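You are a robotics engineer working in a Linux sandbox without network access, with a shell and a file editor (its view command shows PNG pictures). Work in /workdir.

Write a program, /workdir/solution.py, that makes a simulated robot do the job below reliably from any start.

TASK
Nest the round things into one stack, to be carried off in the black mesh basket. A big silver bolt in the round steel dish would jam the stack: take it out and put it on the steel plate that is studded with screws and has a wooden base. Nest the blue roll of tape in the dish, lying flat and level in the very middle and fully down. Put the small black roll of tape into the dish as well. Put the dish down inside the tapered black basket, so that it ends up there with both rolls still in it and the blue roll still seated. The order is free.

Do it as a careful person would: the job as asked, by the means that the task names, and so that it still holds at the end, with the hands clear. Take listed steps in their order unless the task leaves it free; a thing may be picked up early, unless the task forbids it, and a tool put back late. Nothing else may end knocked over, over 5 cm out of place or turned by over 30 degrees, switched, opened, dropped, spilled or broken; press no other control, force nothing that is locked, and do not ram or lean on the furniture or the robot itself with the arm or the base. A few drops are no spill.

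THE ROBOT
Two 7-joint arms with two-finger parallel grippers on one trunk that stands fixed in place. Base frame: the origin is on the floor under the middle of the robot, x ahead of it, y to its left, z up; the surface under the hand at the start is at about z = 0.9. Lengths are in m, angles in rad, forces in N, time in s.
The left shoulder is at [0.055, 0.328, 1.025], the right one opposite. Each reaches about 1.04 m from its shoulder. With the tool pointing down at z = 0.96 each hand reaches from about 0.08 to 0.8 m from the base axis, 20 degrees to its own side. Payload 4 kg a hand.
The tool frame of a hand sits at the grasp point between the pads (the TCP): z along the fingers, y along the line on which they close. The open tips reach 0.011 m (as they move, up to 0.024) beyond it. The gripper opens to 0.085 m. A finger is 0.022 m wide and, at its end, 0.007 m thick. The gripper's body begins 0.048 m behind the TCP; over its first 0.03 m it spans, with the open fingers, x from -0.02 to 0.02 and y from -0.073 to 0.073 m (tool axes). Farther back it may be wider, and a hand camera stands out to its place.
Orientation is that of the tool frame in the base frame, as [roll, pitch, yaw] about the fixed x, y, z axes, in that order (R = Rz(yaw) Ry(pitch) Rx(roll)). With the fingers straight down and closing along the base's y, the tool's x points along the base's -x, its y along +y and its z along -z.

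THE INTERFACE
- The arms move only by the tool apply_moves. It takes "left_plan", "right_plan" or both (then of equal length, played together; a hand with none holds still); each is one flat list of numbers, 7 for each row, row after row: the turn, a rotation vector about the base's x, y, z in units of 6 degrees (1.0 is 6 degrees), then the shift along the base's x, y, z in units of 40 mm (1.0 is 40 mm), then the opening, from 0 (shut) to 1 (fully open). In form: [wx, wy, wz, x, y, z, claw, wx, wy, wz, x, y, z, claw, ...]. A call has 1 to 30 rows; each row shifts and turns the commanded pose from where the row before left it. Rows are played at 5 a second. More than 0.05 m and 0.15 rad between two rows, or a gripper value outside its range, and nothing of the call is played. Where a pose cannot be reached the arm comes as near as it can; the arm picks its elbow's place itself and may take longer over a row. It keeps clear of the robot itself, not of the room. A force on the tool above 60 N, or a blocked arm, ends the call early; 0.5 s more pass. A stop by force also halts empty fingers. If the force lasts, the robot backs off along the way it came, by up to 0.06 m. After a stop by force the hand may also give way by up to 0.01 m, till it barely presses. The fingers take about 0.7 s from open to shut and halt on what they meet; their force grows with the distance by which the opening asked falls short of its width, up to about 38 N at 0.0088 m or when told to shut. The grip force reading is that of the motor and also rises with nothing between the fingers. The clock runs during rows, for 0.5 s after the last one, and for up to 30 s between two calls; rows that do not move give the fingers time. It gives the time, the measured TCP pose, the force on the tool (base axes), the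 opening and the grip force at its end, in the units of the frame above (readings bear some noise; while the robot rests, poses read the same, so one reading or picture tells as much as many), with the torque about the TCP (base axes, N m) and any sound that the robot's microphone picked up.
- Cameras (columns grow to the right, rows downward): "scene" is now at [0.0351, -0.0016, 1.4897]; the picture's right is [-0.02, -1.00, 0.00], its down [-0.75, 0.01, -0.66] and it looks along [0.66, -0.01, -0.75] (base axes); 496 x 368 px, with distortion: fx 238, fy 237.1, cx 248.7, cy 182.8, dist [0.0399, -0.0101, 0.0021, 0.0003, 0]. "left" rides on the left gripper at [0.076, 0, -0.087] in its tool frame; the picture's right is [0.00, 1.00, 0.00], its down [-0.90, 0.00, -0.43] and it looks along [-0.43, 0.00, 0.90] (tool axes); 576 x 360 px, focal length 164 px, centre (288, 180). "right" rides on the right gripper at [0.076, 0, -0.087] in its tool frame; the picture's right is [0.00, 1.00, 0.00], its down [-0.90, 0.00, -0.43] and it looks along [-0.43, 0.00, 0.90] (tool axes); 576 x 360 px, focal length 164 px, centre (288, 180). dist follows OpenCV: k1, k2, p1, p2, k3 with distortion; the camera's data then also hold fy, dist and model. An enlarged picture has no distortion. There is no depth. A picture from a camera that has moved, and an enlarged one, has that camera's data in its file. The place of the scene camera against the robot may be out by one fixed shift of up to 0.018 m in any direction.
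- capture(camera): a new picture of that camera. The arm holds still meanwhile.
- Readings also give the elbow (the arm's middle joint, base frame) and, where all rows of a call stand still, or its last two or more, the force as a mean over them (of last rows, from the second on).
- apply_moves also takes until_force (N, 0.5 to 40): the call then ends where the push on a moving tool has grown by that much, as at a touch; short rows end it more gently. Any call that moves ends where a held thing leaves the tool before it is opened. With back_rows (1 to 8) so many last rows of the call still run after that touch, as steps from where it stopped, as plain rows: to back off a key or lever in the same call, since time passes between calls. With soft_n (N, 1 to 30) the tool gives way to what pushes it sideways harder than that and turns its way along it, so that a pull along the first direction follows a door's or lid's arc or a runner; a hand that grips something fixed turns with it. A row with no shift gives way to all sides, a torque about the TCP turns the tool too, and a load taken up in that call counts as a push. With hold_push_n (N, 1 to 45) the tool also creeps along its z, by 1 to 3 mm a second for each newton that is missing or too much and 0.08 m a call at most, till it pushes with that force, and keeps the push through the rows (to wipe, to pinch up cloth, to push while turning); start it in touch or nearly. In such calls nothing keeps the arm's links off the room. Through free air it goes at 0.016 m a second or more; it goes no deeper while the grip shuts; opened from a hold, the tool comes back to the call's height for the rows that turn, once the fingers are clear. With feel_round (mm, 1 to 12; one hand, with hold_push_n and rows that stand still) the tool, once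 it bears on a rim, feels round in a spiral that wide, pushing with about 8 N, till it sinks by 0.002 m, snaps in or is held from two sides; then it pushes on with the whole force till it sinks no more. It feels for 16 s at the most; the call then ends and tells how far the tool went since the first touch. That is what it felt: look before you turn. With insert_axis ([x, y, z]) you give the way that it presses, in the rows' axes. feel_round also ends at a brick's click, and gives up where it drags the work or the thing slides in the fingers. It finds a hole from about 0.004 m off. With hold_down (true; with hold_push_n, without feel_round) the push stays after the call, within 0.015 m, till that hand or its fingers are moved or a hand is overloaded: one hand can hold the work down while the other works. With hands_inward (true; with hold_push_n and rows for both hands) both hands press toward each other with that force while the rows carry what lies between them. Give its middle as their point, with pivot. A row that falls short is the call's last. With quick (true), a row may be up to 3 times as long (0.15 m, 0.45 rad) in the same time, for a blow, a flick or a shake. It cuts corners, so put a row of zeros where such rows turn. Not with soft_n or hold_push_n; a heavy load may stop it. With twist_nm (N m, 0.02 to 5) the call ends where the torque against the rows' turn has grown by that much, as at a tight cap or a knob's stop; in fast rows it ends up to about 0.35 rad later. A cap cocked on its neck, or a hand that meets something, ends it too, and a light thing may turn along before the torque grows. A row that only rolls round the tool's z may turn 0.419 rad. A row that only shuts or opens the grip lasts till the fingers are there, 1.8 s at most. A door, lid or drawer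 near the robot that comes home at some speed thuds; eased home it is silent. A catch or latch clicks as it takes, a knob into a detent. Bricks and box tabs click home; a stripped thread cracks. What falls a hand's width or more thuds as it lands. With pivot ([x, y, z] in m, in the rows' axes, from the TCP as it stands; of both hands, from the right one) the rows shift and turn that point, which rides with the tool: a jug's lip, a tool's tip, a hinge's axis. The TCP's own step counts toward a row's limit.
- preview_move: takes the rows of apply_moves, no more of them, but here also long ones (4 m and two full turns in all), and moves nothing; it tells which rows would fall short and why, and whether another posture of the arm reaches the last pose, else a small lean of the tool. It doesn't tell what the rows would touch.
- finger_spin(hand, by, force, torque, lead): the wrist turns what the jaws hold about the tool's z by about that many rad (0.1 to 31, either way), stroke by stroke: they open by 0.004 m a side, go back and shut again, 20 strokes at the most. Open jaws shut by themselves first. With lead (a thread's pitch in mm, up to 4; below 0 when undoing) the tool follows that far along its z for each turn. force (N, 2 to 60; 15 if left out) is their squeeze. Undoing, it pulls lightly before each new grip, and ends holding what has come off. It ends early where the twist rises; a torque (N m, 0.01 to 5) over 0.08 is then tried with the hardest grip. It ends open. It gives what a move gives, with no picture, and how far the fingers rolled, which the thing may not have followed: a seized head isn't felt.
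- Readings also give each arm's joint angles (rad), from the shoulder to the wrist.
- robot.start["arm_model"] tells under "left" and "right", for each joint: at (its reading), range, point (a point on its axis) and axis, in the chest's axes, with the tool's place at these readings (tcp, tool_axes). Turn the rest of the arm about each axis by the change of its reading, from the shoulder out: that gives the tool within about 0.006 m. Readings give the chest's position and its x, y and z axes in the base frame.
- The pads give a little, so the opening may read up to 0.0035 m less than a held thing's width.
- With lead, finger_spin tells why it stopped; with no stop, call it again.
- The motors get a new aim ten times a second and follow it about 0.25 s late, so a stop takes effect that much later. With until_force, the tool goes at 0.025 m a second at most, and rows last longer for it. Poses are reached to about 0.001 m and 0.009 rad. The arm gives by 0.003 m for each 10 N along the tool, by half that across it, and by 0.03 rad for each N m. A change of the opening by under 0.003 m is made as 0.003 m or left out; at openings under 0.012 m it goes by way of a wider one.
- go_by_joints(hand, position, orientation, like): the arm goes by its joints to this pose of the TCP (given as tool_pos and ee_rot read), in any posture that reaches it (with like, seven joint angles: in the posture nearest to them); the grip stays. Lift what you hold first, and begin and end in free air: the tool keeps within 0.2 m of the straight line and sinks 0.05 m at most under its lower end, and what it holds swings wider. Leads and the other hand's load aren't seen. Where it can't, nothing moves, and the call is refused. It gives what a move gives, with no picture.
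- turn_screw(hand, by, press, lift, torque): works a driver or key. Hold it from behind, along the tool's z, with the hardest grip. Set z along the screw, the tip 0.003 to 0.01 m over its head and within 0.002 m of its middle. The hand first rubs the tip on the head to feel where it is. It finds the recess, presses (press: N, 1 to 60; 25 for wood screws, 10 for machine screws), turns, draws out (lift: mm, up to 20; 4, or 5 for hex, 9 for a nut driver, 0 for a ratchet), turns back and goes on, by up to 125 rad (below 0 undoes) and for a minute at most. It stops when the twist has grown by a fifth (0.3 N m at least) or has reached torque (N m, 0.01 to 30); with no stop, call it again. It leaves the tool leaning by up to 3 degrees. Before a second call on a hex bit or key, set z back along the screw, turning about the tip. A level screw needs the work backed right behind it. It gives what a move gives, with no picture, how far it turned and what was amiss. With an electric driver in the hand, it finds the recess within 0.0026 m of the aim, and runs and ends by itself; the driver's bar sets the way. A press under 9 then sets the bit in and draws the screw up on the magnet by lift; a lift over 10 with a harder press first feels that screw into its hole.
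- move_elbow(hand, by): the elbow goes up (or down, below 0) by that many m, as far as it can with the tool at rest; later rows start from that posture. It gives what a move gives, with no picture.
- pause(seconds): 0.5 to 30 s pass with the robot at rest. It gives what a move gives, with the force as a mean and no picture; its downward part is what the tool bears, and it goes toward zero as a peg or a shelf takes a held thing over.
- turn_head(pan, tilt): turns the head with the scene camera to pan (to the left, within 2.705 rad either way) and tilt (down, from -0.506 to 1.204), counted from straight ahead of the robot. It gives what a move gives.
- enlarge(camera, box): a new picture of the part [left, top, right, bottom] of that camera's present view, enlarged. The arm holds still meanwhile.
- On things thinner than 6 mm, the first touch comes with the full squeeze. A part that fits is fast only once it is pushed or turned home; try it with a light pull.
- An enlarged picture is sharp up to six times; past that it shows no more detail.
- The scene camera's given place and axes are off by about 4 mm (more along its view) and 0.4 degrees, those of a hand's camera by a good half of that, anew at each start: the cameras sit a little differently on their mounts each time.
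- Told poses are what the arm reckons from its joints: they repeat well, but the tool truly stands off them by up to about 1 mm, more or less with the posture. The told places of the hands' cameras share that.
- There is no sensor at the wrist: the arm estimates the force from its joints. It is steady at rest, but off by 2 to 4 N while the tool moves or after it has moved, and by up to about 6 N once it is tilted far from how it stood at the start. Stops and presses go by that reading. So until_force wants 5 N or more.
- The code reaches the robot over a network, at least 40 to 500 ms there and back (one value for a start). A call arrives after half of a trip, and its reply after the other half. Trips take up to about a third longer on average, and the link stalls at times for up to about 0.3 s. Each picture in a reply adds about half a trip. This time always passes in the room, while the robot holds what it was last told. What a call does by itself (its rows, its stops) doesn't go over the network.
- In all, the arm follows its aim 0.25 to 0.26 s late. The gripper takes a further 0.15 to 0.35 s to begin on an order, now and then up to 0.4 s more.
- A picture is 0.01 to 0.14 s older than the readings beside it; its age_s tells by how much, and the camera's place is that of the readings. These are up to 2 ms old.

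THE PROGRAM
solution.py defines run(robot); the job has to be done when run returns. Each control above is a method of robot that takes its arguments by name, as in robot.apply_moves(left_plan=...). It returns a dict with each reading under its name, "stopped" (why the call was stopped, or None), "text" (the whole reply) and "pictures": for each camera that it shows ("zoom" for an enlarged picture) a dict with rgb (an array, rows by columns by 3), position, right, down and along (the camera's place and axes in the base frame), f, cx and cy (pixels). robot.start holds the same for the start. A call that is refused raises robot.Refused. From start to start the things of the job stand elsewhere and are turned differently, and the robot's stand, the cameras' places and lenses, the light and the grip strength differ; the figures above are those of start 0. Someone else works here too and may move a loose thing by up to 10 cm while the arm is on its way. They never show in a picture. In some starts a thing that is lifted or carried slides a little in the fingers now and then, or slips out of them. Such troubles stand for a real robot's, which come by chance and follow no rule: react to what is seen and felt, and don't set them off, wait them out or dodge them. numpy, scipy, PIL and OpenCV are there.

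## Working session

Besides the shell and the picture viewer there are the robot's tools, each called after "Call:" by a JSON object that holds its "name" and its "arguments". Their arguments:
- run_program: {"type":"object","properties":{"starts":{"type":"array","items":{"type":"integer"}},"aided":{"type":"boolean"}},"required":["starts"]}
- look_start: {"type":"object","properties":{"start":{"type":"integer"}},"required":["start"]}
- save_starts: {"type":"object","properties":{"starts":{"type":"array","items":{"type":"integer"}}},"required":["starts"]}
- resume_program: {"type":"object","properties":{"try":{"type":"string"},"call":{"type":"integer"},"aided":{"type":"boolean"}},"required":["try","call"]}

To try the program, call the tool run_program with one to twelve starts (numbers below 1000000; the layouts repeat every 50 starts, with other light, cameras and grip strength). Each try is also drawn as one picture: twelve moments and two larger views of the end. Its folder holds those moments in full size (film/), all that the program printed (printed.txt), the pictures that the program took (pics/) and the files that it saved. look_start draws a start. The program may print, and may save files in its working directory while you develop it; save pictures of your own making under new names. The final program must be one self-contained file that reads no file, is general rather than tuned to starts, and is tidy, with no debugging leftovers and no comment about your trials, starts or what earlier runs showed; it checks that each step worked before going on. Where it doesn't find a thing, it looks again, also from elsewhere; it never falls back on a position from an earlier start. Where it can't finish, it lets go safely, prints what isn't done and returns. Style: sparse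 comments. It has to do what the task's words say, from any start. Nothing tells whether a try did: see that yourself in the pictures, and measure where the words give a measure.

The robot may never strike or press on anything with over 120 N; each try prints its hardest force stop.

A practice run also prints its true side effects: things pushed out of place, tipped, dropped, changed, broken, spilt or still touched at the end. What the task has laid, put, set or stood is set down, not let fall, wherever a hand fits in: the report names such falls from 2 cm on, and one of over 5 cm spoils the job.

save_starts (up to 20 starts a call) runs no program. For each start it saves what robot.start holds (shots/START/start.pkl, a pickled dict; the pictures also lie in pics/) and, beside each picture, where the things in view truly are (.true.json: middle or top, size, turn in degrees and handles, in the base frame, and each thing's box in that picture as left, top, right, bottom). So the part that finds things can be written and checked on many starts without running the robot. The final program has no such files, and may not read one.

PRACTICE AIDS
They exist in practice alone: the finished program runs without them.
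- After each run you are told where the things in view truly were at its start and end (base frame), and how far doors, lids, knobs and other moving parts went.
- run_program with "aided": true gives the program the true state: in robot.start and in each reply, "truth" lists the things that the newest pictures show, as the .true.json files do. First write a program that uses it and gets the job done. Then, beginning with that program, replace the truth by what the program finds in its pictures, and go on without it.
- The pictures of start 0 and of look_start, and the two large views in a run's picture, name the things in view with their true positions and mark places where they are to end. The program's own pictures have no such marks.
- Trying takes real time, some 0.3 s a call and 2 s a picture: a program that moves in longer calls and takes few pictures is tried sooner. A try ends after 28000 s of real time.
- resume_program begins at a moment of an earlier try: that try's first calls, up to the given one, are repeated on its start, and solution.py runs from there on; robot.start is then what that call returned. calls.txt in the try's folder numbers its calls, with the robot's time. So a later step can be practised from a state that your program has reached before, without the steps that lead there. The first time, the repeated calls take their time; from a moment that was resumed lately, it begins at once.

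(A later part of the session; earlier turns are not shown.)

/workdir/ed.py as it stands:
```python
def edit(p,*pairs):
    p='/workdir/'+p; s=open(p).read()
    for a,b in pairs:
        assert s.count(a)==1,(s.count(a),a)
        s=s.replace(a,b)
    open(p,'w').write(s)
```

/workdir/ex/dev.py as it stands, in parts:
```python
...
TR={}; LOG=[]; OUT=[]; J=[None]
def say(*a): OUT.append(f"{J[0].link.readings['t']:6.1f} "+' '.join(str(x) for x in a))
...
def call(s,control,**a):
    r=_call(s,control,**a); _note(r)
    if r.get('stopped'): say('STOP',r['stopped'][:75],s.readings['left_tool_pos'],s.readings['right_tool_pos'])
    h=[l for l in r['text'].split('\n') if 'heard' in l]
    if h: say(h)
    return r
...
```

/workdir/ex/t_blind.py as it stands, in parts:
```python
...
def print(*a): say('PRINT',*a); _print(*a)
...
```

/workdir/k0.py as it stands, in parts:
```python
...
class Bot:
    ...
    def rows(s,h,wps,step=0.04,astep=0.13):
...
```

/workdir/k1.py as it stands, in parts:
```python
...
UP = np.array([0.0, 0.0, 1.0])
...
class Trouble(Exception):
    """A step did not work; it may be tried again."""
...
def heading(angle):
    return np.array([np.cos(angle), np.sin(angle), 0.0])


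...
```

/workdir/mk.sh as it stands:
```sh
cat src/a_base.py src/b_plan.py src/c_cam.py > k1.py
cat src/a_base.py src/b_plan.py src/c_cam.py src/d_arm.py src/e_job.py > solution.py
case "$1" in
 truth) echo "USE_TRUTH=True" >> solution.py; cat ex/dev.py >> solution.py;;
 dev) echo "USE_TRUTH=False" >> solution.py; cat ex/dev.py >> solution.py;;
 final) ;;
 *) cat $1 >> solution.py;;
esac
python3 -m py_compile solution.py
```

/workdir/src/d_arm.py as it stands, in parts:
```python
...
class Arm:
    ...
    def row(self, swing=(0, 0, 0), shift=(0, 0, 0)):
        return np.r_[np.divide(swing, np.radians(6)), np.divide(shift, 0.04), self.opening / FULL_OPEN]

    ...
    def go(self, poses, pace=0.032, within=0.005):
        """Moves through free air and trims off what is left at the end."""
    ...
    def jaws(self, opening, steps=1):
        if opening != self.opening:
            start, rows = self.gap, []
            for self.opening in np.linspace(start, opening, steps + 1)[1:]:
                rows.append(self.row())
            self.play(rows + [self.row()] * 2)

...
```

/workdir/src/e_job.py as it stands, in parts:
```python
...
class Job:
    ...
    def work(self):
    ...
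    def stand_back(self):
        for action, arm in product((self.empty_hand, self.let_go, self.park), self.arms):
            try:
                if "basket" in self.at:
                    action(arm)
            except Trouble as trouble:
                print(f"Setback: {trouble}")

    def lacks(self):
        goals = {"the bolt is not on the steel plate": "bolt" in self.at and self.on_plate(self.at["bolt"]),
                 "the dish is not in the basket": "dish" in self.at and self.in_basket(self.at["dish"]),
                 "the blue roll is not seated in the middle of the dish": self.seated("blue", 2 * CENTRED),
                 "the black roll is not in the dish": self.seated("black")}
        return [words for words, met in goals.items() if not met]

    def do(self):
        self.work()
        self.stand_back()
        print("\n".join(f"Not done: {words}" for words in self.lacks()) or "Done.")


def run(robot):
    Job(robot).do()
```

Call:
{"name": "run_program", "arguments": {"starts": [167,12], "aided": true}}

```text
start 167: the program ran to its end; ended at 458 s after 203 calls; force stops 0; side effects: none; picture: runs/028_start167/film.png
truly, at the start (base frame, m): ten millimetre bolt middle [0.63, 0.14, 0.923], turned 90.0 degrees; steel test plate middle [0.388, 0.261, 0.916], turned -84.0 degrees; masking tape middle [0.814, 0.405, 0.912], turned -160.0 degrees; steel parts dish middle [0.63, 0.14, 0.921], turned 90.0 degrees; insulating tape middle [0.81, 0.064, 0.909], turned 103.0 degrees; waste paper basket middle [0.63, -0.15, 1.045], turned 90.0 degrees; gauge spindle middle [0.34, 0.459, 0.937], turned to 0.0 degrees (shut 0.0, open 122.0); red peak hand middle [0.334, 0.452, 0.932], turned to 0.0 degrees (shut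 0.0, open 124.0); back cover screw middle [0.272, -0.452, 0.941], turned 90.0 degrees; big hex bolt middle [0.42, 0.204, 0.928], turned -84.0 degrees; purple case lid middle [0.333, -0.228, 0.909], turned to 190.6 degrees (shut 0.0, open 191.0); torque gauge middle [0.34, 0.46, 0.915], turned 90.0 degrees; box cover plate middle [0.3, -0.5, 0.941], turned 90.0 degrees; die-cast box middle [0.3, -0.5, 0.92], turned 90.0 degrees; shaft clip middle [0.298, -0.156, 0.925], slid to -0.0 (shut 0.0, open 0.002); front cover screw middle [0.328, -0.548, 0.941], turned 90.0 degrees
truly, at the end (base frame, m): ten millimetre bolt middle [0.389, 0.255, 0.939], turned 93.0 degrees; steel test plate middle [0.388, 0.261, 0.916], turned -84.0 degrees; masking tape middle [0.626, -0.16, 0.93], turned 41.0 degrees; steel parts dish middle [0.626, -0.16, 0.925], turned -17.0 degrees; insulating tape middle [0.627, -0.16, 0.927], turned 91.0 degrees; waste paper basket middle [0.63, -0.157, 1.045], turned 90.0 degrees; box cover plate middle [0.3, -0.5, 0.941], turned 90.0 degrees; gauge spindle middle [0.34, 0.459, 0.937], turned to 0.0 degrees (shut 0.0, open 122.0); red peak hand middle [0.334, 0.452, 0.932], turned to 0.0 degrees (shut 0.0, open 124.0); die-cast box middle [0.3, -0.5, 0.92], turned 90.0 degrees; torque gauge middle [0.34, 0.46, 0.915], turned 90.0 degrees; sheared bolt head middle [0.47, 0.565, 0.905], turned 105.0 degrees; ten millimetre nut middle [0.55, 0.565, 0.904], turned 90.0 degrees; cross-head screw middle [0.353, 0.333, 0.928], turned -84.0 degrees; small hex bolt middle [0.408, 0.323, 0.927], turned -84.0 degrees; ribbed cross-head screw middle [0.356, 0.303, 0.928], turned -84.0 degrees
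truly, parts that move: gauge spindle turns from 0 (shut) to 122 (open) degrees: 0 at the start, 0 to 0 on the way, 0 at the end; red peak hand turns from 0 (shut) to 124 (open) degrees: 0 at the start, 0 to 0 on the way, 0 at the end; purple case lid turns from 0 (shut) to 191 (open) degrees: 190.6 at the start, 190.6 to 190.6 on the way, 190.6 at the end; shaft clip slides from 0 (shut) to 2 (open) mm: -0 at the start, -0 to -0 on the way, -0 at the end; clear bit cover turns from 0 (shut) to 200 (open) degrees: 200 at the start, 200 to 200 on the way, 200 at the end
Done.

start 12: the program ran to its end; ended at 620 s after 239 calls; force stops 0; side effects: none; picture: runs/028_start12/film.png
truly, at the start (base frame, m): ten millimetre bolt middle [0.63, 0.04, 0.923], turned 90.0 degrees; steel test plate middle [0.198, -0.003, 0.916], turned -90.0 degrees; masking tape middle [0.8, 0.236, 0.912], turned -8.0 degrees; steel parts dish middle [0.63, 0.04, 0.921], turned 90.0 degrees; insulating tape middle [0.811, -0.167, 0.909], turned 166.0 degrees; waste paper basket middle [0.616, -0.32, 1.045], turned 173.0 degrees; gauge spindle middle [0.34, 0.359, 0.937], turned to 0.0 degrees (shut 0.0, open 122.0); red peak hand middle [0.334, 0.352, 0.932], turned to 0.0 degrees (shut 0.0, open 124.0); torque gauge middle [0.34, 0.36, 0.915], turned 90.0 degrees; purple case lid middle [0.333, -0.328, 0.909], turned to 190.6 degrees (shut 0.0, open 191.0); extension bar middle [0.273, -0.245, 0.932], turned -90.0 degrees; screwdriver set case middle [0.335, -0.226, 0.919], turned 90.0 degrees; seven millimetre socket middle [0.298, -0.217, 0.923], turned 79.0 degrees; hex bit middle [0.426, -0.189, 0.925], turned 90.0 degrees; eight millimetre socket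 middle [0.298, -0.201, 0.923], turned 116.0 degrees; six millimetre socket middle [0.272, -0.217, 0.923], turned 92.0 degrees
truly, at the end (base frame, m): ten millimetre bolt middle [0.198, -0.008, 0.939], turned 87.0 degrees; steel test plate middle [0.198, -0.003, 0.916], turned -90.0 degrees; masking tape middle [0.61, -0.324, 0.93], turned 133.0 degrees; steel parts dish middle [0.61, -0.324, 0.925], turned -29.0 degrees; insulating tape middle [0.611, -0.324, 0.927], turned 165.0 degrees; waste paper basket middle [0.616, -0.323, 1.045], turned 173.0 degrees; box cover plate middle [0.3, -0.6, 0.941], turned 90.0 degrees; front cover screw middle [0.328, -0.648, 0.941], turned 90.0 degrees; die-cast box middle [0.3, -0.6, 0.92], turned 90.0 degrees; sheared bolt head middle [0.47, 0.465, 0.905], turned 105.0 degrees; gauge spindle middle [0.34, 0.359, 0.937], turned to 0.0 degrees (shut 0.0, open 122.0); red peak hand middle [0.334, 0.352, 0.932], turned to 0.0 degrees (shut 0.0, open 124.0); torque gauge middle [0.34, 0.36, 0.915], turned 90.0 degrees; ten millimetre nut middle [0.55, 0.465, 0.904], turned 90.0 degrees; ten millimetre washer middle [0.58, 0.515, 0.901], turned 115.0 degrees; purple case lid middle [0.333, -0.328, 0.909], turned to 190.6 degrees (shut 0.0, open 191.0)
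truly, parts that move: gauge spindle turns from 0 (shut) to 122 (open) degrees: 0 at the start, 0 to 0 on the way, 0 at the end; red peak hand turns from 0 (shut) to 124 (open) degrees: 0 at the start, 0 to 0 on the way, 0 at the end; purple case lid turns from 0 (shut) to 191 (open) degrees: 190.6 at the start, 190.6 to 190.6 on the way, 190.6 at the end; ratchet collar turns from -24 (shut) to 24 (open) degrees: -0 at the start, -0 to -0 on the way, -0 at the end; clear bit cover turns from 0 (shut) to 200 (open) degrees: 200 at the start, 200 to 200 on the way, 200 at the end; magnetic bit holder turns from 0 (shut) to 360 (open) degrees: -0 at the start, -0 to -0 on the way, -0 at the end
Setback: the right arm was stopped: stopped in row 12 (right hand): the held thing left the tool; the commanded pose is now the measured one
Setback: the right arm was stopped: stopped in row 11 (right hand): the held thing left the tool; the commanded pose is now the measured one
Done.
 290.7 STOP stopped in row 12 (right hand): the held thing left the tool; the commanded [0.3762, 0.5449, 1.1201] [0.5794, -0.0446, 1.309]
 340.8 STOP stopped in row 11 (right hand): the held thing left the tool; the commanded [0.3766, 0.5463, 1.1202] [0.6331, -0.0651, 1.2938]
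```

```bash
cd /workdir && cat > ex/drop_hook.py <<'E'
_ob=Job.over_basket; DROPPED=set()
def over_basket(s,goal):
    d=_ob(s,goal); arm=s.right
    if arm.hold and arm.hold.name in DROP and arm.hold.name not in DROPPED:
        DROPPED.add(arm.hold.name); rng=np.random.default_rng(int(abs(s.at['plate'][0])*1e3)+len(DROPPED))
        p,a=arm.pose; arm.go([(p+heading(rng.uniform(0,6.3))*rng.uniform(0,.04)+UP*.01,a)])
        arm.jaws(min(arm.gap+.025,.085)); arm.link.call('pause',seconds=1); arm.jaws(0.0)
        arm.link.call('capture',camera='right')
        say('FORCED',arm.hold.name,[(k,TR[k]['centre'],TR[k]['tilt']) for k in('dish',arm.hold.name)])
        raise Trouble('forced drop')
    return d
Job.over_basket=over_basket
E
{ echo "USE_TRUTH=False; DROP=('blue','black')"; cat ex/dev.py ex/drop_hook.py; } > ex/t_dropA.py; { echo "USE_TRUTH=False; DROP=('dish',)"; cat ex/dev.py ex/drop_hook.py; } > ex/t_dropB.py; sh mk.sh ex/t_dropA.py
```

```text
(no output)
```

Call:
{"name": "run_program", "arguments": {"starts": [31,35,36,37], "aided": true}}

```text
start 31: the program ran to its end; ended at 390 s after 185 calls; force stops 0; side effects: masking tape tipped; masking tape was dropped, not set down; insulating tape was dropped, not set down; insulating tape was let fall 32 cm into its place; picture: runs/029_start31/film.png
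truly, at the start (base frame, m): ten millimetre bolt middle [0.63, 0.14, 0.923], turned 90.0 degrees; steel test plate middle [0.232, 0.244, 0.916], turned 167.0 degrees; masking tape middle [0.823, 0.177, 0.912], turned 164.0 degrees; steel parts dish middle [0.63, 0.14, 0.921], turned 90.0 degrees; insulating tape middle [0.814, 0.026, 0.909], turned -97.0 degrees; waste paper basket middle [0.645, -0.171, 1.045], turned 7.0 degrees; cross-head screw middle [0.311, 0.254, 0.928], turned 167.0 degrees; gauge spindle middle [0.34, 0.459, 0.937], turned to 0.0 degrees (shut 0.0, open 122.0); ribbed cross-head screw middle [0.282, 0.261, 0.928], turned 167.0 degrees; red peak hand middle [0.334, 0.452, 0.932], turned to 0.0 degrees (shut 0.0, open 124.0); back cover screw middle [0.272, -0.452, 0.941], turned 90.0 degrees; slotted screw middle [0.253, 0.268, 0.928], turned 167.0 degrees; purple case lid middle [0.333, -0.228, 0.909], turned to 190.6 degrees (shut 0.0, open 191.0); torque gauge middle [0.34, 0.46, 0.915], turned 90.0 degrees; small hex bolt middle [0.284, 0.205, 0.927], turned 167.0 degrees; star screw middle [0.224, 0.275, 0.928], turned 167.0 degrees
truly, at the end (base frame, m): ten millimetre bolt middle [0.239, 0.243, 0.939], turned 164.0 degrees; steel test plate middle [0.232, 0.244, 0.916], turned 167.0 degrees; masking tape middle [0.641, -0.178, 0.93], turned -104.0 degrees; steel parts dish middle [0.642, -0.178, 0.925], turned -18.0 degrees; insulating tape middle [0.644, -0.175, 0.927], turned -82.0 degrees; waste paper basket middle [0.644, -0.174, 1.045], turned 7.0 degrees; box cover plate middle [0.3, -0.5, 0.941], turned 90.0 degrees; gauge spindle middle [0.34, 0.459, 0.937], turned to 0.0 degrees (shut 0.0, open 122.0); red peak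 hand middle [0.334, 0.452, 0.932], turned to 0.0 degrees (shut 0.0, open 124.0); die-cast box middle [0.3, -0.5, 0.92], turned 90.0 degrees; torque gauge middle [0.34, 0.46, 0.915], turned 90.0 degrees; sheared bolt head middle [0.47, 0.565, 0.905], turned 105.0 degrees; ten millimetre nut middle [0.55, 0.565, 0.904], turned 90.0 degrees; lid middle [0.23, -0.82, 1.053], turned 110.0 degrees; ten millimetre washer middle [0.58, 0.615, 0.901], turned 115.0 degrees; yellow rag middle [0.47, -0.76, 0.903], its own corners [[0.615, -0.865, 0.902], [0.58, -0.628, 0.904], [0.327, -0.657, 0.901], [0.359, -0.901, 0.903]], 95% lying open
truly, parts that move: gauge spindle turns from 0 (shut) to 122 (open) degrees: 0 at the start, 0 to 0 on the way, 0 at the end; red peak hand turns from 0 (shut) to 124 (open) degrees: 0 at the start, 0 to 0 on the way, 0 at the end; purple case lid turns from 0 (shut) to 191 (open) degrees: 190.6 at the start, 190.6 to 190.6 on the way, 190.6 at the end; shaft clip slides from 0 (shut) to 2 (open) mm: -0 at the start, -0 to -0 on the way, -0 at the end; clear bit cover turns from 0 (shut) to 200 (open) degrees: 200 at the start, 200 to 200 on the way, 200 at the end; ratchet collar turns from -24 (shut) to 24 (open) degrees: -0 at the start, -0 to -0 on the way, -0 at the end; magnetic bit holder turns from 0 (shut) to 360 (open) degrees: -0 at the start, -0 to -0 on the way, -0 at the end
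Setback: forced drop
Setback: forced drop
Done.

start 35: the program ran to its end; ended at 401 s after 183 calls; force stops 0; side effects: masking tape was dropped, not set down; insulating tape was dropped, not set down; insulating tape was let fall 33 cm into its place; picture: runs/029_start35/film.png
truly, at the start (base frame, m): ten millimetre bolt middle [0.63, 0.04, 0.923], turned 90.0 degrees; steel test plate middle [0.262, 0.076, 0.916], turned -78.0 degrees; masking tape middle [0.768, 0.234, 0.912], turned 178.0 degrees; steel parts dish middle [0.63, 0.04, 0.921], turned 90.0 degrees; insulating tape middle [0.839, 0.072, 0.909], turned -12.0 degrees; waste paper basket middle [0.637, -0.311, 1.045], turned 18.0 degrees; gauge spindle middle [0.34, 0.359, 0.937], turned to 0.0 degrees (shut 0.0, open 122.0); red peak hand middle [0.334, 0.352, 0.932], turned to 0.0 degrees (shut 0.0, open 124.0); torque gauge middle [0.34, 0.36, 0.915], turned 90.0 degrees; purple case lid middle [0.333, -0.328, 0.909], turned to 190.6 degrees (shut 0.0, open 191.0); extension bar middle [0.273, -0.245, 0.932], turned -90.0 degrees; screwdriver set case middle [0.335, -0.226, 0.919], turned 90.0 degrees; seven millimetre socket middle [0.298, -0.217, 0.923], turned 79.0 degrees; hex bit middle [0.426, -0.189, 0.925], turned 90.0 degrees; eight millimetre socket middle [0.298, -0.201, 0.923], turned 116.0 degrees; six millimetre socket middle [0.272, -0.217, 0.923], turned 92.0 degrees
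truly, at the end (base frame, m): ten millimetre bolt middle [0.264, 0.07, 0.939], turned 100.0 degrees; steel test plate middle [0.262, 0.076, 0.916], turned -78.0 degrees; masking tape middle [0.628, -0.315, 0.93], turned 11.0 degrees; steel parts dish middle [0.627, -0.315, 0.925], turned -35.0 degrees; insulating tape middle [0.626, -0.31, 0.927], turned -81.0 degrees; waste paper basket middle [0.634, -0.317, 1.045], turned 18.0 degrees; box cover plate middle [0.3, -0.6, 0.941], turned 90.0 degrees; back cover screw middle [0.272, -0.552, 0.941], turned 90.0 degrees; front cover screw middle [0.328, -0.648, 0.941], turned 90.0 degrees; die-cast box middle [0.3, -0.6, 0.92], turned 90.0 degrees; sheared bolt head middle [0.47, 0.465, 0.905], turned 105.0 degrees; gauge spindle middle [0.34, 0.359, 0.937], turned to 0.0 degrees (shut 0.0, open 122.0); red peak hand middle [0.334, 0.352, 0.932], turned to 0.0 degrees (shut 0.0, open 124.0); torque gauge middle [0.34, 0.36, 0.915], turned 90.0 degrees; ten millimetre nut middle [0.55, 0.465, 0.904], turned 90.0 degrees; ten millimetre washer middle [0.58, 0.515, 0.901], turned 115.0 degrees
truly, parts that move: gauge spindle turns from 0 (shut) to 122 (open) degrees: 0 at the start, 0 to 0 on the way, 0 at the end; red peak hand turns from 0 (shut) to 124 (open) degrees: 0 at the start, 0 to 0 on the way, 0 at the end; purple case lid turns from 0 (shut) to 191 (open) degrees: 190.6 at the start, 190.6 to 190.6 on the way, 190.6 at the end; ratchet collar turns from -24 (shut) to 24 (open) degrees: -0 at the start, -0 to -0 on the way, -0 at the end; clear bit cover turns from 0 (shut) to 200 (open) degrees: 200 at the start, 200 to 200 on the way, 200 at the end; magnetic bit holder turns from 0 (shut) to 360 (open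) degrees: -0 at the start, -0 to -0 on the way, -0 at the end
Setback: forced drop
Setback: forced drop
Done.

start 36: the program ran to its end; ended at 412 s after 199 calls; force stops 0; side effects: masking tape tipped; masking tape was dropped, not set down; insulating tape was dropped, not set down; insulating tape was let fall 32 cm into its place; picture: runs/029_start36/film.png
truly, at the start (base frame, m): ten millimetre bolt middle [0.68, 0.14, 0.923], turned 90.0 degrees; steel test plate middle [0.35, 0.261, 0.916], turned 13.0 degrees; masking tape middle [0.756, 0.38, 0.912], turned -129.0 degrees; steel parts dish middle [0.68, 0.14, 0.921], turned 90.0 degrees; insulating tape middle [0.818, 0.11, 0.909], turned 92.0 degrees; waste paper basket middle [0.687, -0.263, 1.045], turned -156.0 degrees; big hex bolt middle [0.403, 0.3, 0.928], turned 13.0 degrees; middle hex bolt middle [0.344, 0.286, 0.928], turned 13.0 degrees; back cover screw middle [0.322, -0.452, 0.941], turned 90.0 degrees; small hex bolt middle [0.286, 0.273, 0.927], turned 13.0 degrees; slotted screw middle [0.342, 0.23, 0.928], turned 13.0 degrees; gauge spindle middle [0.39, 0.459, 0.937], turned to 0.0 degrees (shut 0.0, open 122.0); red peak hand middle [0.384, 0.452, 0.932], turned to 0.0 degrees (shut 0.0, open 124.0); ribbed cross-head screw middle [0.312, 0.224, 0.928], turned 13.0 degrees; purple case lid middle [0.383, -0.228, 0.909], turned to 190.6 degrees (shut 0.0, open 191.0); torque gauge middle [0.39, 0.46, 0.915], turned 90.0 degrees
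truly, at the end (base frame, m): ten millimetre bolt middle [0.354, 0.258, 0.939], turned -170.0 degrees; steel test plate middle [0.35, 0.261, 0.916], turned 13.0 degrees; masking tape middle [0.68, -0.269, 0.93], turned 172.0 degrees; steel parts dish middle [0.68, -0.268, 0.925], turned -32.0 degrees; insulating tape middle [0.682, -0.275, 0.927], turned 25.0 degrees; waste paper basket middle [0.685, -0.268, 1.045], turned -156.0 degrees; front cover screw middle [0.378, -0.548, 0.941], turned 90.0 degrees; box cover plate middle [0.35, -0.5, 0.941], turned 90.0 degrees; gauge spindle middle [0.39, 0.459, 0.937], turned to 0.0 degrees (shut 0.0, open 122.0); die-cast box middle [0.35, -0.5, 0.92], turned 90.0 degrees; red peak hand middle [0.384, 0.452, 0.932], turned to 0.0 degrees (shut 0.0, open 124.0); torque gauge middle [0.39, 0.46, 0.915], turned 90.0 degrees; sheared bolt head middle [0.52, 0.565, 0.905], turned 105.0 degrees; lid middle [0.28, -0.82, 1.053], turned 110.0 degrees; big hex bolt middle [0.403, 0.3, 0.928], turned 13.0 degrees; middle hex bolt middle [0.344, 0.286, 0.928], turned 13.0 degrees
truly, parts that move: gauge spindle turns from 0 (shut) to 122 (open) degrees: 0 at the start, 0 to 0 on the way, 0 at the end; red peak hand turns from 0 (shut) to 124 (open) degrees: 0 at the start, 0 to 0 on the way, 0 at the end; purple case lid turns from 0 (shut) to 191 (open) degrees: 190.6 at the start, 190.6 to 190.6 on the way, 190.6 at the end; ratchet collar turns from -24 (shut) to 24 (open) degrees: -0 at the start, -0 to -0 on the way, -0 at the end; clear bit cover turns from 0 (shut) to 200 (open) degrees: 200 at the start, 200 to 200 on the way, 200 at the end
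Setback: forced drop
Setback: forced drop
Done.

start 37: the program ran to its end; ended at 409 s after 202 calls; force stops 0; side effects: masking tape tipped; insulating tape was dropped, not set down; insulating tape was let fall 32 cm into its place; picture: runs/029_start37/film.png
truly, at the start (base frame, m): ten millimetre bolt middle [0.68, 0.04, 0.923], turned 90.0 degrees; steel test plate middle [0.348, 0.058, 0.916], turned 106.0 degrees; masking tape middle [0.812, 0.234, 0.912], turned 68.0 degrees; steel parts dish middle [0.68, 0.04, 0.921], turned 90.0 degrees; insulating tape middle [0.908, -0.023, 0.909], turned -148.0 degrees; waste paper basket middle [0.648, -0.304, 1.045], turned 2.0 degrees; gauge spindle middle [0.39, 0.359, 0.937], turned to 0.0 degrees (shut 0.0, open 122.0); red peak hand middle [0.384, 0.352, 0.932], turned to 0.0 degrees (shut 0.0, open 124.0); torque gauge middle [0.39, 0.36, 0.915], turned 90.0 degrees; purple case lid middle [0.383, -0.328, 0.909], turned to 190.6 degrees (shut 0.0, open 191.0); extension bar middle [0.323, -0.245, 0.932], turned -90.0 degrees; seven millimetre socket middle [0.348, -0.217, 0.923], turned 79.0 degrees; six millimetre socket middle [0.322, -0.217, 0.923], turned 92.0 degrees; screwdriver set case middle [0.385, -0.226, 0.919], turned 90.0 degrees; eight millimetre socket middle [0.348, -0.201, 0.923], turned 116.0 degrees; five millimetre socket middle [0.296, -0.217, 0.923], turned 105.0 degrees
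truly, at the end (base frame, m): ten millimetre bolt middle [0.349, 0.053, 0.939], turned 103.0 degrees; steel test plate middle [0.348, 0.058, 0.916], turned 106.0 degrees; masking tape middle [0.636, -0.313, 0.93], turned -72.0 degrees; steel parts dish middle [0.635, -0.313, 0.925], turned -28.0 degrees; insulating tape middle [0.636, -0.308, 0.927], turned -144.0 degrees; waste paper basket middle [0.644, -0.311, 1.045], turned 2.0 degrees; box cover plate middle [0.35, -0.6, 0.941], turned 90.0 degrees; front cover screw middle [0.378, -0.648, 0.941], turned 90.0 degrees; die-cast box middle [0.35, -0.6, 0.92], turned 90.0 degrees; gauge spindle middle [0.39, 0.359, 0.937], turned to 0.0 degrees (shut 0.0, open 122.0); red peak hand middle [0.384, 0.352, 0.932], turned to 0.0 degrees (shut 0.0, open 124.0); sheared bolt head middle [0.52, 0.465, 0.905], turned 105.0 degrees; torque gauge middle [0.39, 0.36, 0.915], turned 90.0 degrees; ratchet screwdriver middle [0.223, -0.419, 0.916], turned -3.0 degrees; purple case lid middle [0.383, -0.328, 0.909], turned to 190.6 degrees (shut 0.0, open 191.0); ratchet collar middle [0.227, -0.358, 0.917], turned to -0.0 degrees (shut -24.0, open 24.0)
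truly, parts that move: gauge spindle turns from 0 (shut) to 122 (open) degrees: 0 at the start, 0 to 0 on the way, 0 at the end; red peak hand turns from 0 (shut) to 124 (open) degrees: 0 at the start, 0 to 0 on the way, 0 at the end; purple case lid turns from 0 (shut) to 191 (open) degrees: 190.6 at the start, 190.6 to 190.6 on the way, 190.6 at the end; magnetic bit holder turns from 0 (shut) to 360 (open) degrees: -0 at the start, -0 to -0 on the way, -0 at the end; ratchet collar turns from -24 (shut) to 24 (open) degrees: -0 at the start, -0 to -0 on the way, -0 at the end; clear bit cover turns from 0 (shut) to 200 (open) degrees: 200 at the start, 200 to 200 on the way, 200 at the end
Setback: forced drop
Setback: forced drop
Done.
```

```bash
cd /workdir && for s in 31 35 36 37; do grep -E "FORCED|nudge|pinch bl" runs/029_start$s/trace.txt | cut -c1-120 | tail -n +2 | grep -v "pinch black"; echo; done; sh mk.sh ex/t_dropB.py
```

```text
 197.4 pinch blue o 0.0195 31.4
 212.4 FORCED blue [('dish', [0.642, -0.178, 0.925], 0), ('blue', [0.638, -0.177, 0.93], 180)]
 251.0 nudge_blue extra 0.0000 short 0.0033
 264.0 nudge_blue extra 0.0018 short 0.0007
 354.8 FORCED black [('dish', [0.642, -0.178, 0.925], 0), ('black', [0.644, -0.175, 0.927], 0)]

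 202.4 pinch blue o 0.0192 27.6
 218.8 FORCED blue [('dish', [0.627, -0.315, 0.925], 0), ('blue', [0.631, -0.318, 0.93], 0)]
 258.4 nudge_blue extra 0.0000 short 0.0022
 271.6 nudge_blue extra 0.0013 short 0.0003
 364.5 FORCED black [('dish', [0.627, -0.315, 0.925], 0), ('black', [0.626, -0.31, 0.927], 0)]

 197.6 pinch blue o 0.0184 28.2
 213.2 FORCED blue [('dish', [0.68, -0.268, 0.925], 0), ('blue', [0.675, -0.265, 0.93], 180)]
 254.6 nudge_blue extra 0.0000 short 0.0035
 266.2 nudge_blue extra 0.0018 short 0.0020
 277.8 nudge_blue extra 0.0030 short 0.0013
 290.7 nudge_blue extra 0.0038 short -0.0000
 381.2 FORCED black [('dish', [0.68, -0.268, 0.925], 0), ('black', [0.682, -0.275, 0.927], 180)]

 207.2 pinch blue o 0.0176 27.0
 224.9 FORCED blue [('dish', [0.635, -0.313, 0.925], 0), ('blue', [0.638, -0.312, 0.93], 180)]
 260.8 nudge_blue extra 0.0000 short 0.0017
 273.1 nudge_blue extra 0.0010 short 0.0019
 285.7 nudge_blue extra 0.0022 short 0.0009
 377.3 FORCED black [('dish', [0.635, -0.313, 0.925], 0), ('black', [0.636, -0.308, 0.927], 0)]
```

Call:
{"name": "run_program", "arguments": {"starts": [31,35,36], "aided": true}}

```text
start 31: the program ran to its end; ended at 383 s after 188 calls; force stops 0; side effects: none; picture: runs/030_start31/film.png
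truly, at the start (base frame, m): ten millimetre bolt middle [0.63, 0.14, 0.923], turned 90.0 degrees; steel test plate middle [0.232, 0.244, 0.916], turned 167.0 degrees; masking tape middle [0.823, 0.177, 0.912], turned 164.0 degrees; steel parts dish middle [0.63, 0.14, 0.921], turned 90.0 degrees; insulating tape middle [0.814, 0.026, 0.909], turned -97.0 degrees; waste paper basket middle [0.645, -0.171, 1.045], turned 7.0 degrees; cross-head screw middle [0.311, 0.254, 0.928], turned 167.0 degrees; gauge spindle middle [0.34, 0.459, 0.937], turned to 0.0 degrees (shut 0.0, open 122.0); ribbed cross-head screw middle [0.282, 0.261, 0.928], turned 167.0 degrees; red peak hand middle [0.334, 0.452, 0.932], turned to 0.0 degrees (shut 0.0, open 124.0); back cover screw middle [0.272, -0.452, 0.941], turned 90.0 degrees; slotted screw middle [0.253, 0.268, 0.928], turned 167.0 degrees; purple case lid middle [0.333, -0.228, 0.909], turned to 190.6 degrees (shut 0.0, open 191.0); torque gauge middle [0.34, 0.46, 0.915], turned 90.0 degrees; small hex bolt middle [0.284, 0.205, 0.927], turned 167.0 degrees; star screw middle [0.224, 0.275, 0.928], turned 167.0 degrees
truly, at the end (base frame, m): ten millimetre bolt middle [0.24, 0.242, 0.939], turned 163.0 degrees; steel test plate middle [0.232, 0.244, 0.916], turned 167.0 degrees; masking tape middle [0.641, -0.183, 0.93], turned 82.0 degrees; steel parts dish middle [0.641, -0.183, 0.925], turned 52.0 degrees; insulating tape middle [0.642, -0.182, 0.927], turned -89.0 degrees; waste paper basket middle [0.647, -0.169, 1.045], turned 6.0 degrees; box cover plate middle [0.3, -0.5, 0.941], turned 90.0 degrees; gauge spindle middle [0.34, 0.459, 0.937], turned to 0.0 degrees (shut 0.0, open 122.0); red peak hand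 middle [0.334, 0.452, 0.932], turned to 0.0 degrees (shut 0.0, open 124.0); die-cast box middle [0.3, -0.5, 0.92], turned 90.0 degrees; torque gauge middle [0.34, 0.46, 0.915], turned 90.0 degrees; sheared bolt head middle [0.47, 0.565, 0.905], turned 105.0 degrees; ten millimetre nut middle [0.55, 0.565, 0.904], turned 90.0 degrees; lid middle [0.23, -0.82, 1.053], turned 110.0 degrees; ten millimetre washer middle [0.58, 0.615, 0.901], turned 115.0 degrees; yellow rag middle [0.47, -0.76, 0.903], its own corners [[0.615, -0.865, 0.902], [0.58, -0.628, 0.904], [0.327, -0.657, 0.901], [0.359, -0.901, 0.903]], 95% lying open
truly, parts that move: gauge spindle turns from 0 (shut) to 122 (open) degrees: 0 at the start, 0 to 0 on the way, 0 at the end; red peak hand turns from 0 (shut) to 124 (open) degrees: 0 at the start, 0 to 0 on the way, 0 at the end; purple case lid turns from 0 (shut) to 191 (open) degrees: 190.6 at the start, 190.6 to 190.6 on the way, 190.6 at the end; shaft clip slides from 0 (shut) to 2 (open) mm: -0 at the start, -0 to -0 on the way, -0 at the end; clear bit cover turns from 0 (shut) to 200 (open) degrees: 200 at the start, 200 to 200 on the way, 200 at the end; ratchet collar turns from -24 (shut) to 24 (open) degrees: -0 at the start, -0 to -0 on the way, -0 at the end; magnetic bit holder turns from 0 (shut) to 360 (open) degrees: -0 at the start, -0 to -0 on the way, -0 at the end
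Setback: forced drop
Done.

start 35: the program ran to its end; ended at 373 s after 175 calls; force stops 0; side effects: none; picture: runs/030_start35/film.png
truly, at the start (base frame, m): ten millimetre bolt middle [0.63, 0.04, 0.923], turned 90.0 degrees; steel test plate middle [0.262, 0.076, 0.916], turned -78.0 degrees; masking tape middle [0.768, 0.234, 0.912], turned 178.0 degrees; steel parts dish middle [0.63, 0.04, 0.921], turned 90.0 degrees; insulating tape middle [0.839, 0.072, 0.909], turned -12.0 degrees; waste paper basket middle [0.637, -0.311, 1.045], turned 18.0 degrees; gauge spindle middle [0.34, 0.359, 0.937], turned to 0.0 degrees (shut 0.0, open 122.0); red peak hand middle [0.334, 0.352, 0.932], turned to 0.0 degrees (shut 0.0, open 124.0); torque gauge middle [0.34, 0.36, 0.915], turned 90.0 degrees; purple case lid middle [0.333, -0.328, 0.909], turned to 190.6 degrees (shut 0.0, open 191.0); extension bar middle [0.273, -0.245, 0.932], turned -90.0 degrees; screwdriver set case middle [0.335, -0.226, 0.919], turned 90.0 degrees; seven millimetre socket middle [0.298, -0.217, 0.923], turned 79.0 degrees; hex bit middle [0.426, -0.189, 0.925], turned 90.0 degrees; eight millimetre socket middle [0.298, -0.201, 0.923], turned 116.0 degrees; six millimetre socket middle [0.272, -0.217, 0.923], turned 92.0 degrees
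truly, at the end (base frame, m): ten millimetre bolt middle [0.264, 0.069, 0.939], turned 99.0 degrees; steel test plate middle [0.262, 0.076, 0.916], turned -78.0 degrees; masking tape middle [0.648, -0.283, 0.93], turned 102.0 degrees; steel parts dish middle [0.647, -0.283, 0.925], turned -68.0 degrees; insulating tape middle [0.649, -0.286, 0.927], turned -154.0 degrees; waste paper basket middle [0.64, -0.307, 1.045], turned 18.0 degrees; box cover plate middle [0.3, -0.6, 0.941], turned 90.0 degrees; front cover screw middle [0.328, -0.648, 0.941], turned 90.0 degrees; die-cast box middle [0.3, -0.6, 0.92], turned 90.0 degrees; sheared bolt head middle [0.47, 0.465, 0.905], turned 105.0 degrees; gauge spindle middle [0.34, 0.359, 0.937], turned to 0.0 degrees (shut 0.0, open 122.0); red peak hand middle [0.334, 0.352, 0.932], turned to 0.0 degrees (shut 0.0, open 124.0); torque gauge middle [0.34, 0.36, 0.915], turned 90.0 degrees; ten millimetre nut middle [0.55, 0.465, 0.904], turned 90.0 degrees; ten millimetre washer middle [0.58, 0.515, 0.901], turned 115.0 degrees; purple case lid middle [0.333, -0.328, 0.909], turned to 190.6 degrees (shut 0.0, open 191.0)
truly, parts that move: gauge spindle turns from 0 (shut) to 122 (open) degrees: 0 at the start, 0 to 0 on the way, 0 at the end; red peak hand turns from 0 (shut) to 124 (open) degrees: 0 at the start, 0 to 0 on the way, 0 at the end; purple case lid turns from 0 (shut) to 191 (open) degrees: 190.6 at the start, 190.6 to 190.6 on the way, 190.6 at the end; ratchet collar turns from -24 (shut) to 24 (open) degrees: -0 at the start, -0 to -0 on the way, -0 at the end; clear bit cover turns from 0 (shut) to 200 (open) degrees: 200 at the start, 200 to 200 on the way, 200 at the end; magnetic bit holder turns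 from 0 (shut) to 360 (open) degrees: -0 at the start, -0 to -0 on the way, -0 at the end
Setback: forced drop
Done.

start 36: the program ran to its end; ended at 354 s after 167 calls; force stops 0; side effects: none; picture: runs/030_start36/film.png
truly, at the start (base frame, m): ten millimetre bolt middle [0.68, 0.14, 0.923], turned 90.0 degrees; steel test plate middle [0.35, 0.261, 0.916], turned 13.0 degrees; masking tape middle [0.756, 0.38, 0.912], turned -129.0 degrees; steel parts dish middle [0.68, 0.14, 0.921], turned 90.0 degrees; insulating tape middle [0.818, 0.11, 0.909], turned 92.0 degrees; waste paper basket middle [0.687, -0.263, 1.045], turned -156.0 degrees; big hex bolt middle [0.403, 0.3, 0.928], turned 13.0 degrees; middle hex bolt middle [0.344, 0.286, 0.928], turned 13.0 degrees; back cover screw middle [0.322, -0.452, 0.941], turned 90.0 degrees; small hex bolt middle [0.286, 0.273, 0.927], turned 13.0 degrees; slotted screw middle [0.342, 0.23, 0.928], turned 13.0 degrees; gauge spindle middle [0.39, 0.459, 0.937], turned to 0.0 degrees (shut 0.0, open 122.0); red peak hand middle [0.384, 0.452, 0.932], turned to 0.0 degrees (shut 0.0, open 124.0); ribbed cross-head screw middle [0.312, 0.224, 0.928], turned 13.0 degrees; purple case lid middle [0.383, -0.228, 0.909], turned to 190.6 degrees (shut 0.0, open 191.0); torque gauge middle [0.39, 0.46, 0.915], turned 90.0 degrees
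truly, at the end (base frame, m): ten millimetre bolt middle [0.355, 0.258, 0.939], turned -171.0 degrees; steel test plate middle [0.35, 0.261, 0.916], turned 13.0 degrees; masking tape middle [0.702, -0.239, 0.93], turned 134.0 degrees; steel parts dish middle [0.702, -0.239, 0.925], turned -61.0 degrees; insulating tape middle [0.702, -0.239, 0.927], turned 44.0 degrees; waste paper basket middle [0.691, -0.258, 1.045], turned -157.0 degrees; front cover screw middle [0.378, -0.548, 0.941], turned 90.0 degrees; box cover plate middle [0.35, -0.5, 0.941], turned 90.0 degrees; gauge spindle middle [0.39, 0.459, 0.937], turned to 0.0 degrees (shut 0.0, open 122.0); die-cast box middle [0.35, -0.5, 0.92], turned 90.0 degrees; red peak hand middle [0.384, 0.452, 0.932], turned to 0.0 degrees (shut 0.0, open 124.0); torque gauge middle [0.39, 0.46, 0.915], turned 90.0 degrees; sheared bolt head middle [0.52, 0.565, 0.905], turned 105.0 degrees; lid middle [0.28, -0.82, 1.053], turned 110.0 degrees; big hex bolt middle [0.403, 0.3, 0.928], turned 13.0 degrees; middle hex bolt middle [0.344, 0.286, 0.928], turned 13.0 degrees
truly, parts that move: gauge spindle turns from 0 (shut) to 122 (open) degrees: 0 at the start, 0 to 0 on the way, 0 at the end; red peak hand turns from 0 (shut) to 124 (open) degrees: 0 at the start, 0 to 0 on the way, 0 at the end; purple case lid turns from 0 (shut) to 191 (open) degrees: 190.6 at the start, 190.6 to 190.6 on the way, 190.6 at the end; ratchet collar turns from -24 (shut) to 24 (open) degrees: -0 at the start, -0 to -0 on the way, -0 at the end; clear bit cover turns from 0 (shut) to 200 (open) degrees: 200 at the start, 200 to 200 on the way, 200 at the end
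Setback: forced drop
Done.
```

```bash
cd /workdir && python3 - <<'E'
import glob,re
n=0
for r in sorted(glob.glob('runs/019*')+glob.glob('runs/02[0145678]*')):
    L=open(r+'/trace.txt').read().split('\n'); held=None; last=None
    for i,l in enumerate(L):
        m=re.search(r'pinch (\w+)',l)
        if m: held=m[1]
        if 'STOP' in l and 'left the tool' in l and held=='bolt':
            n+=1
            nxt=[x for x in L[i:] if ' bolt H [' in x][:1]; again=any('pinch bolt' in x for x in L[i:])
            if nxt and (' 0.93 ' in nxt[0] or not again): print(r,l[:7],nxt[0][:90],'retaken' if again else 'LEFT')
print(n,'bolt slips')
E
```

```text
runs/020_start13  215.0   237.9 find 61 bolt H [0.3631 0.1252 0.93  ] 0.68 | err [-0.9  4.2  5. ] 96 retaken
runs/020_start13  256.7   279.4 find 73 bolt H [0.3646 0.1242 0.93  ] 0.67 | err [0.6 4.2 6. ] 132 retaken
runs/020_start13  298.1   320.9 find 85 bolt H [0.3663 0.1251 0.93  ] 0.62 | err [-0.7  5.1  3. ] 48 retaken
runs/020_start13  340.6   363.4 find 97 bolt H [0.3671 0.1249 0.93  ] 0.68 | err [-0.9  4.9  3. ] 48 retaken
runs/024_start25   56.1    69.2 find 22 bolt H [0.3558 0.0435 0.9   ] 0.76 | err [-5.2  0.5  1. ] 60 LEFT
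17 bolt slips
```

```bash
cd /workdir && python3 - <<'E'
from ed import edit
edit('src/d_arm.py',
('''            for self.opening in np.linspace(start, opening, steps + 1)[1:]:
                rows.append(self.row())
''','''            for part in np.linspace(start, opening, steps + 1)[1:]:
                self.opening = part
                rows.append(self.row())
'''))
edit('src/e_job.py',
('''        self.work()
        self.stand_back()
        print("\\n".join(f"Not done: {words}" for words in self.lacks()) or "Done.")
''','''        try:
            self.work()
        finally:
            self.stand_back()
            print("\\n".join(f"Not done: {words}" for words in self.lacks()) or "Done.")
'''))
E
sh mk.sh final && cp solution.py final_v1.py && wc -l solution.py && grep -nE "truth|open\(|pickle|print" solution.py; awk 'length>120' solution.py | wc -l; grep -n -B3 "^# -----" solution.py | grep -c "^[0-9]*-$"
```

```text
1472 solution.py
1435:                print(f"Setback: {trouble}")
1454:                print(f"Setback: {trouble}")
1468:            print("\n".join(f"Not done: {words}" for words in self.lacks()) or "Done.")
0
12
```

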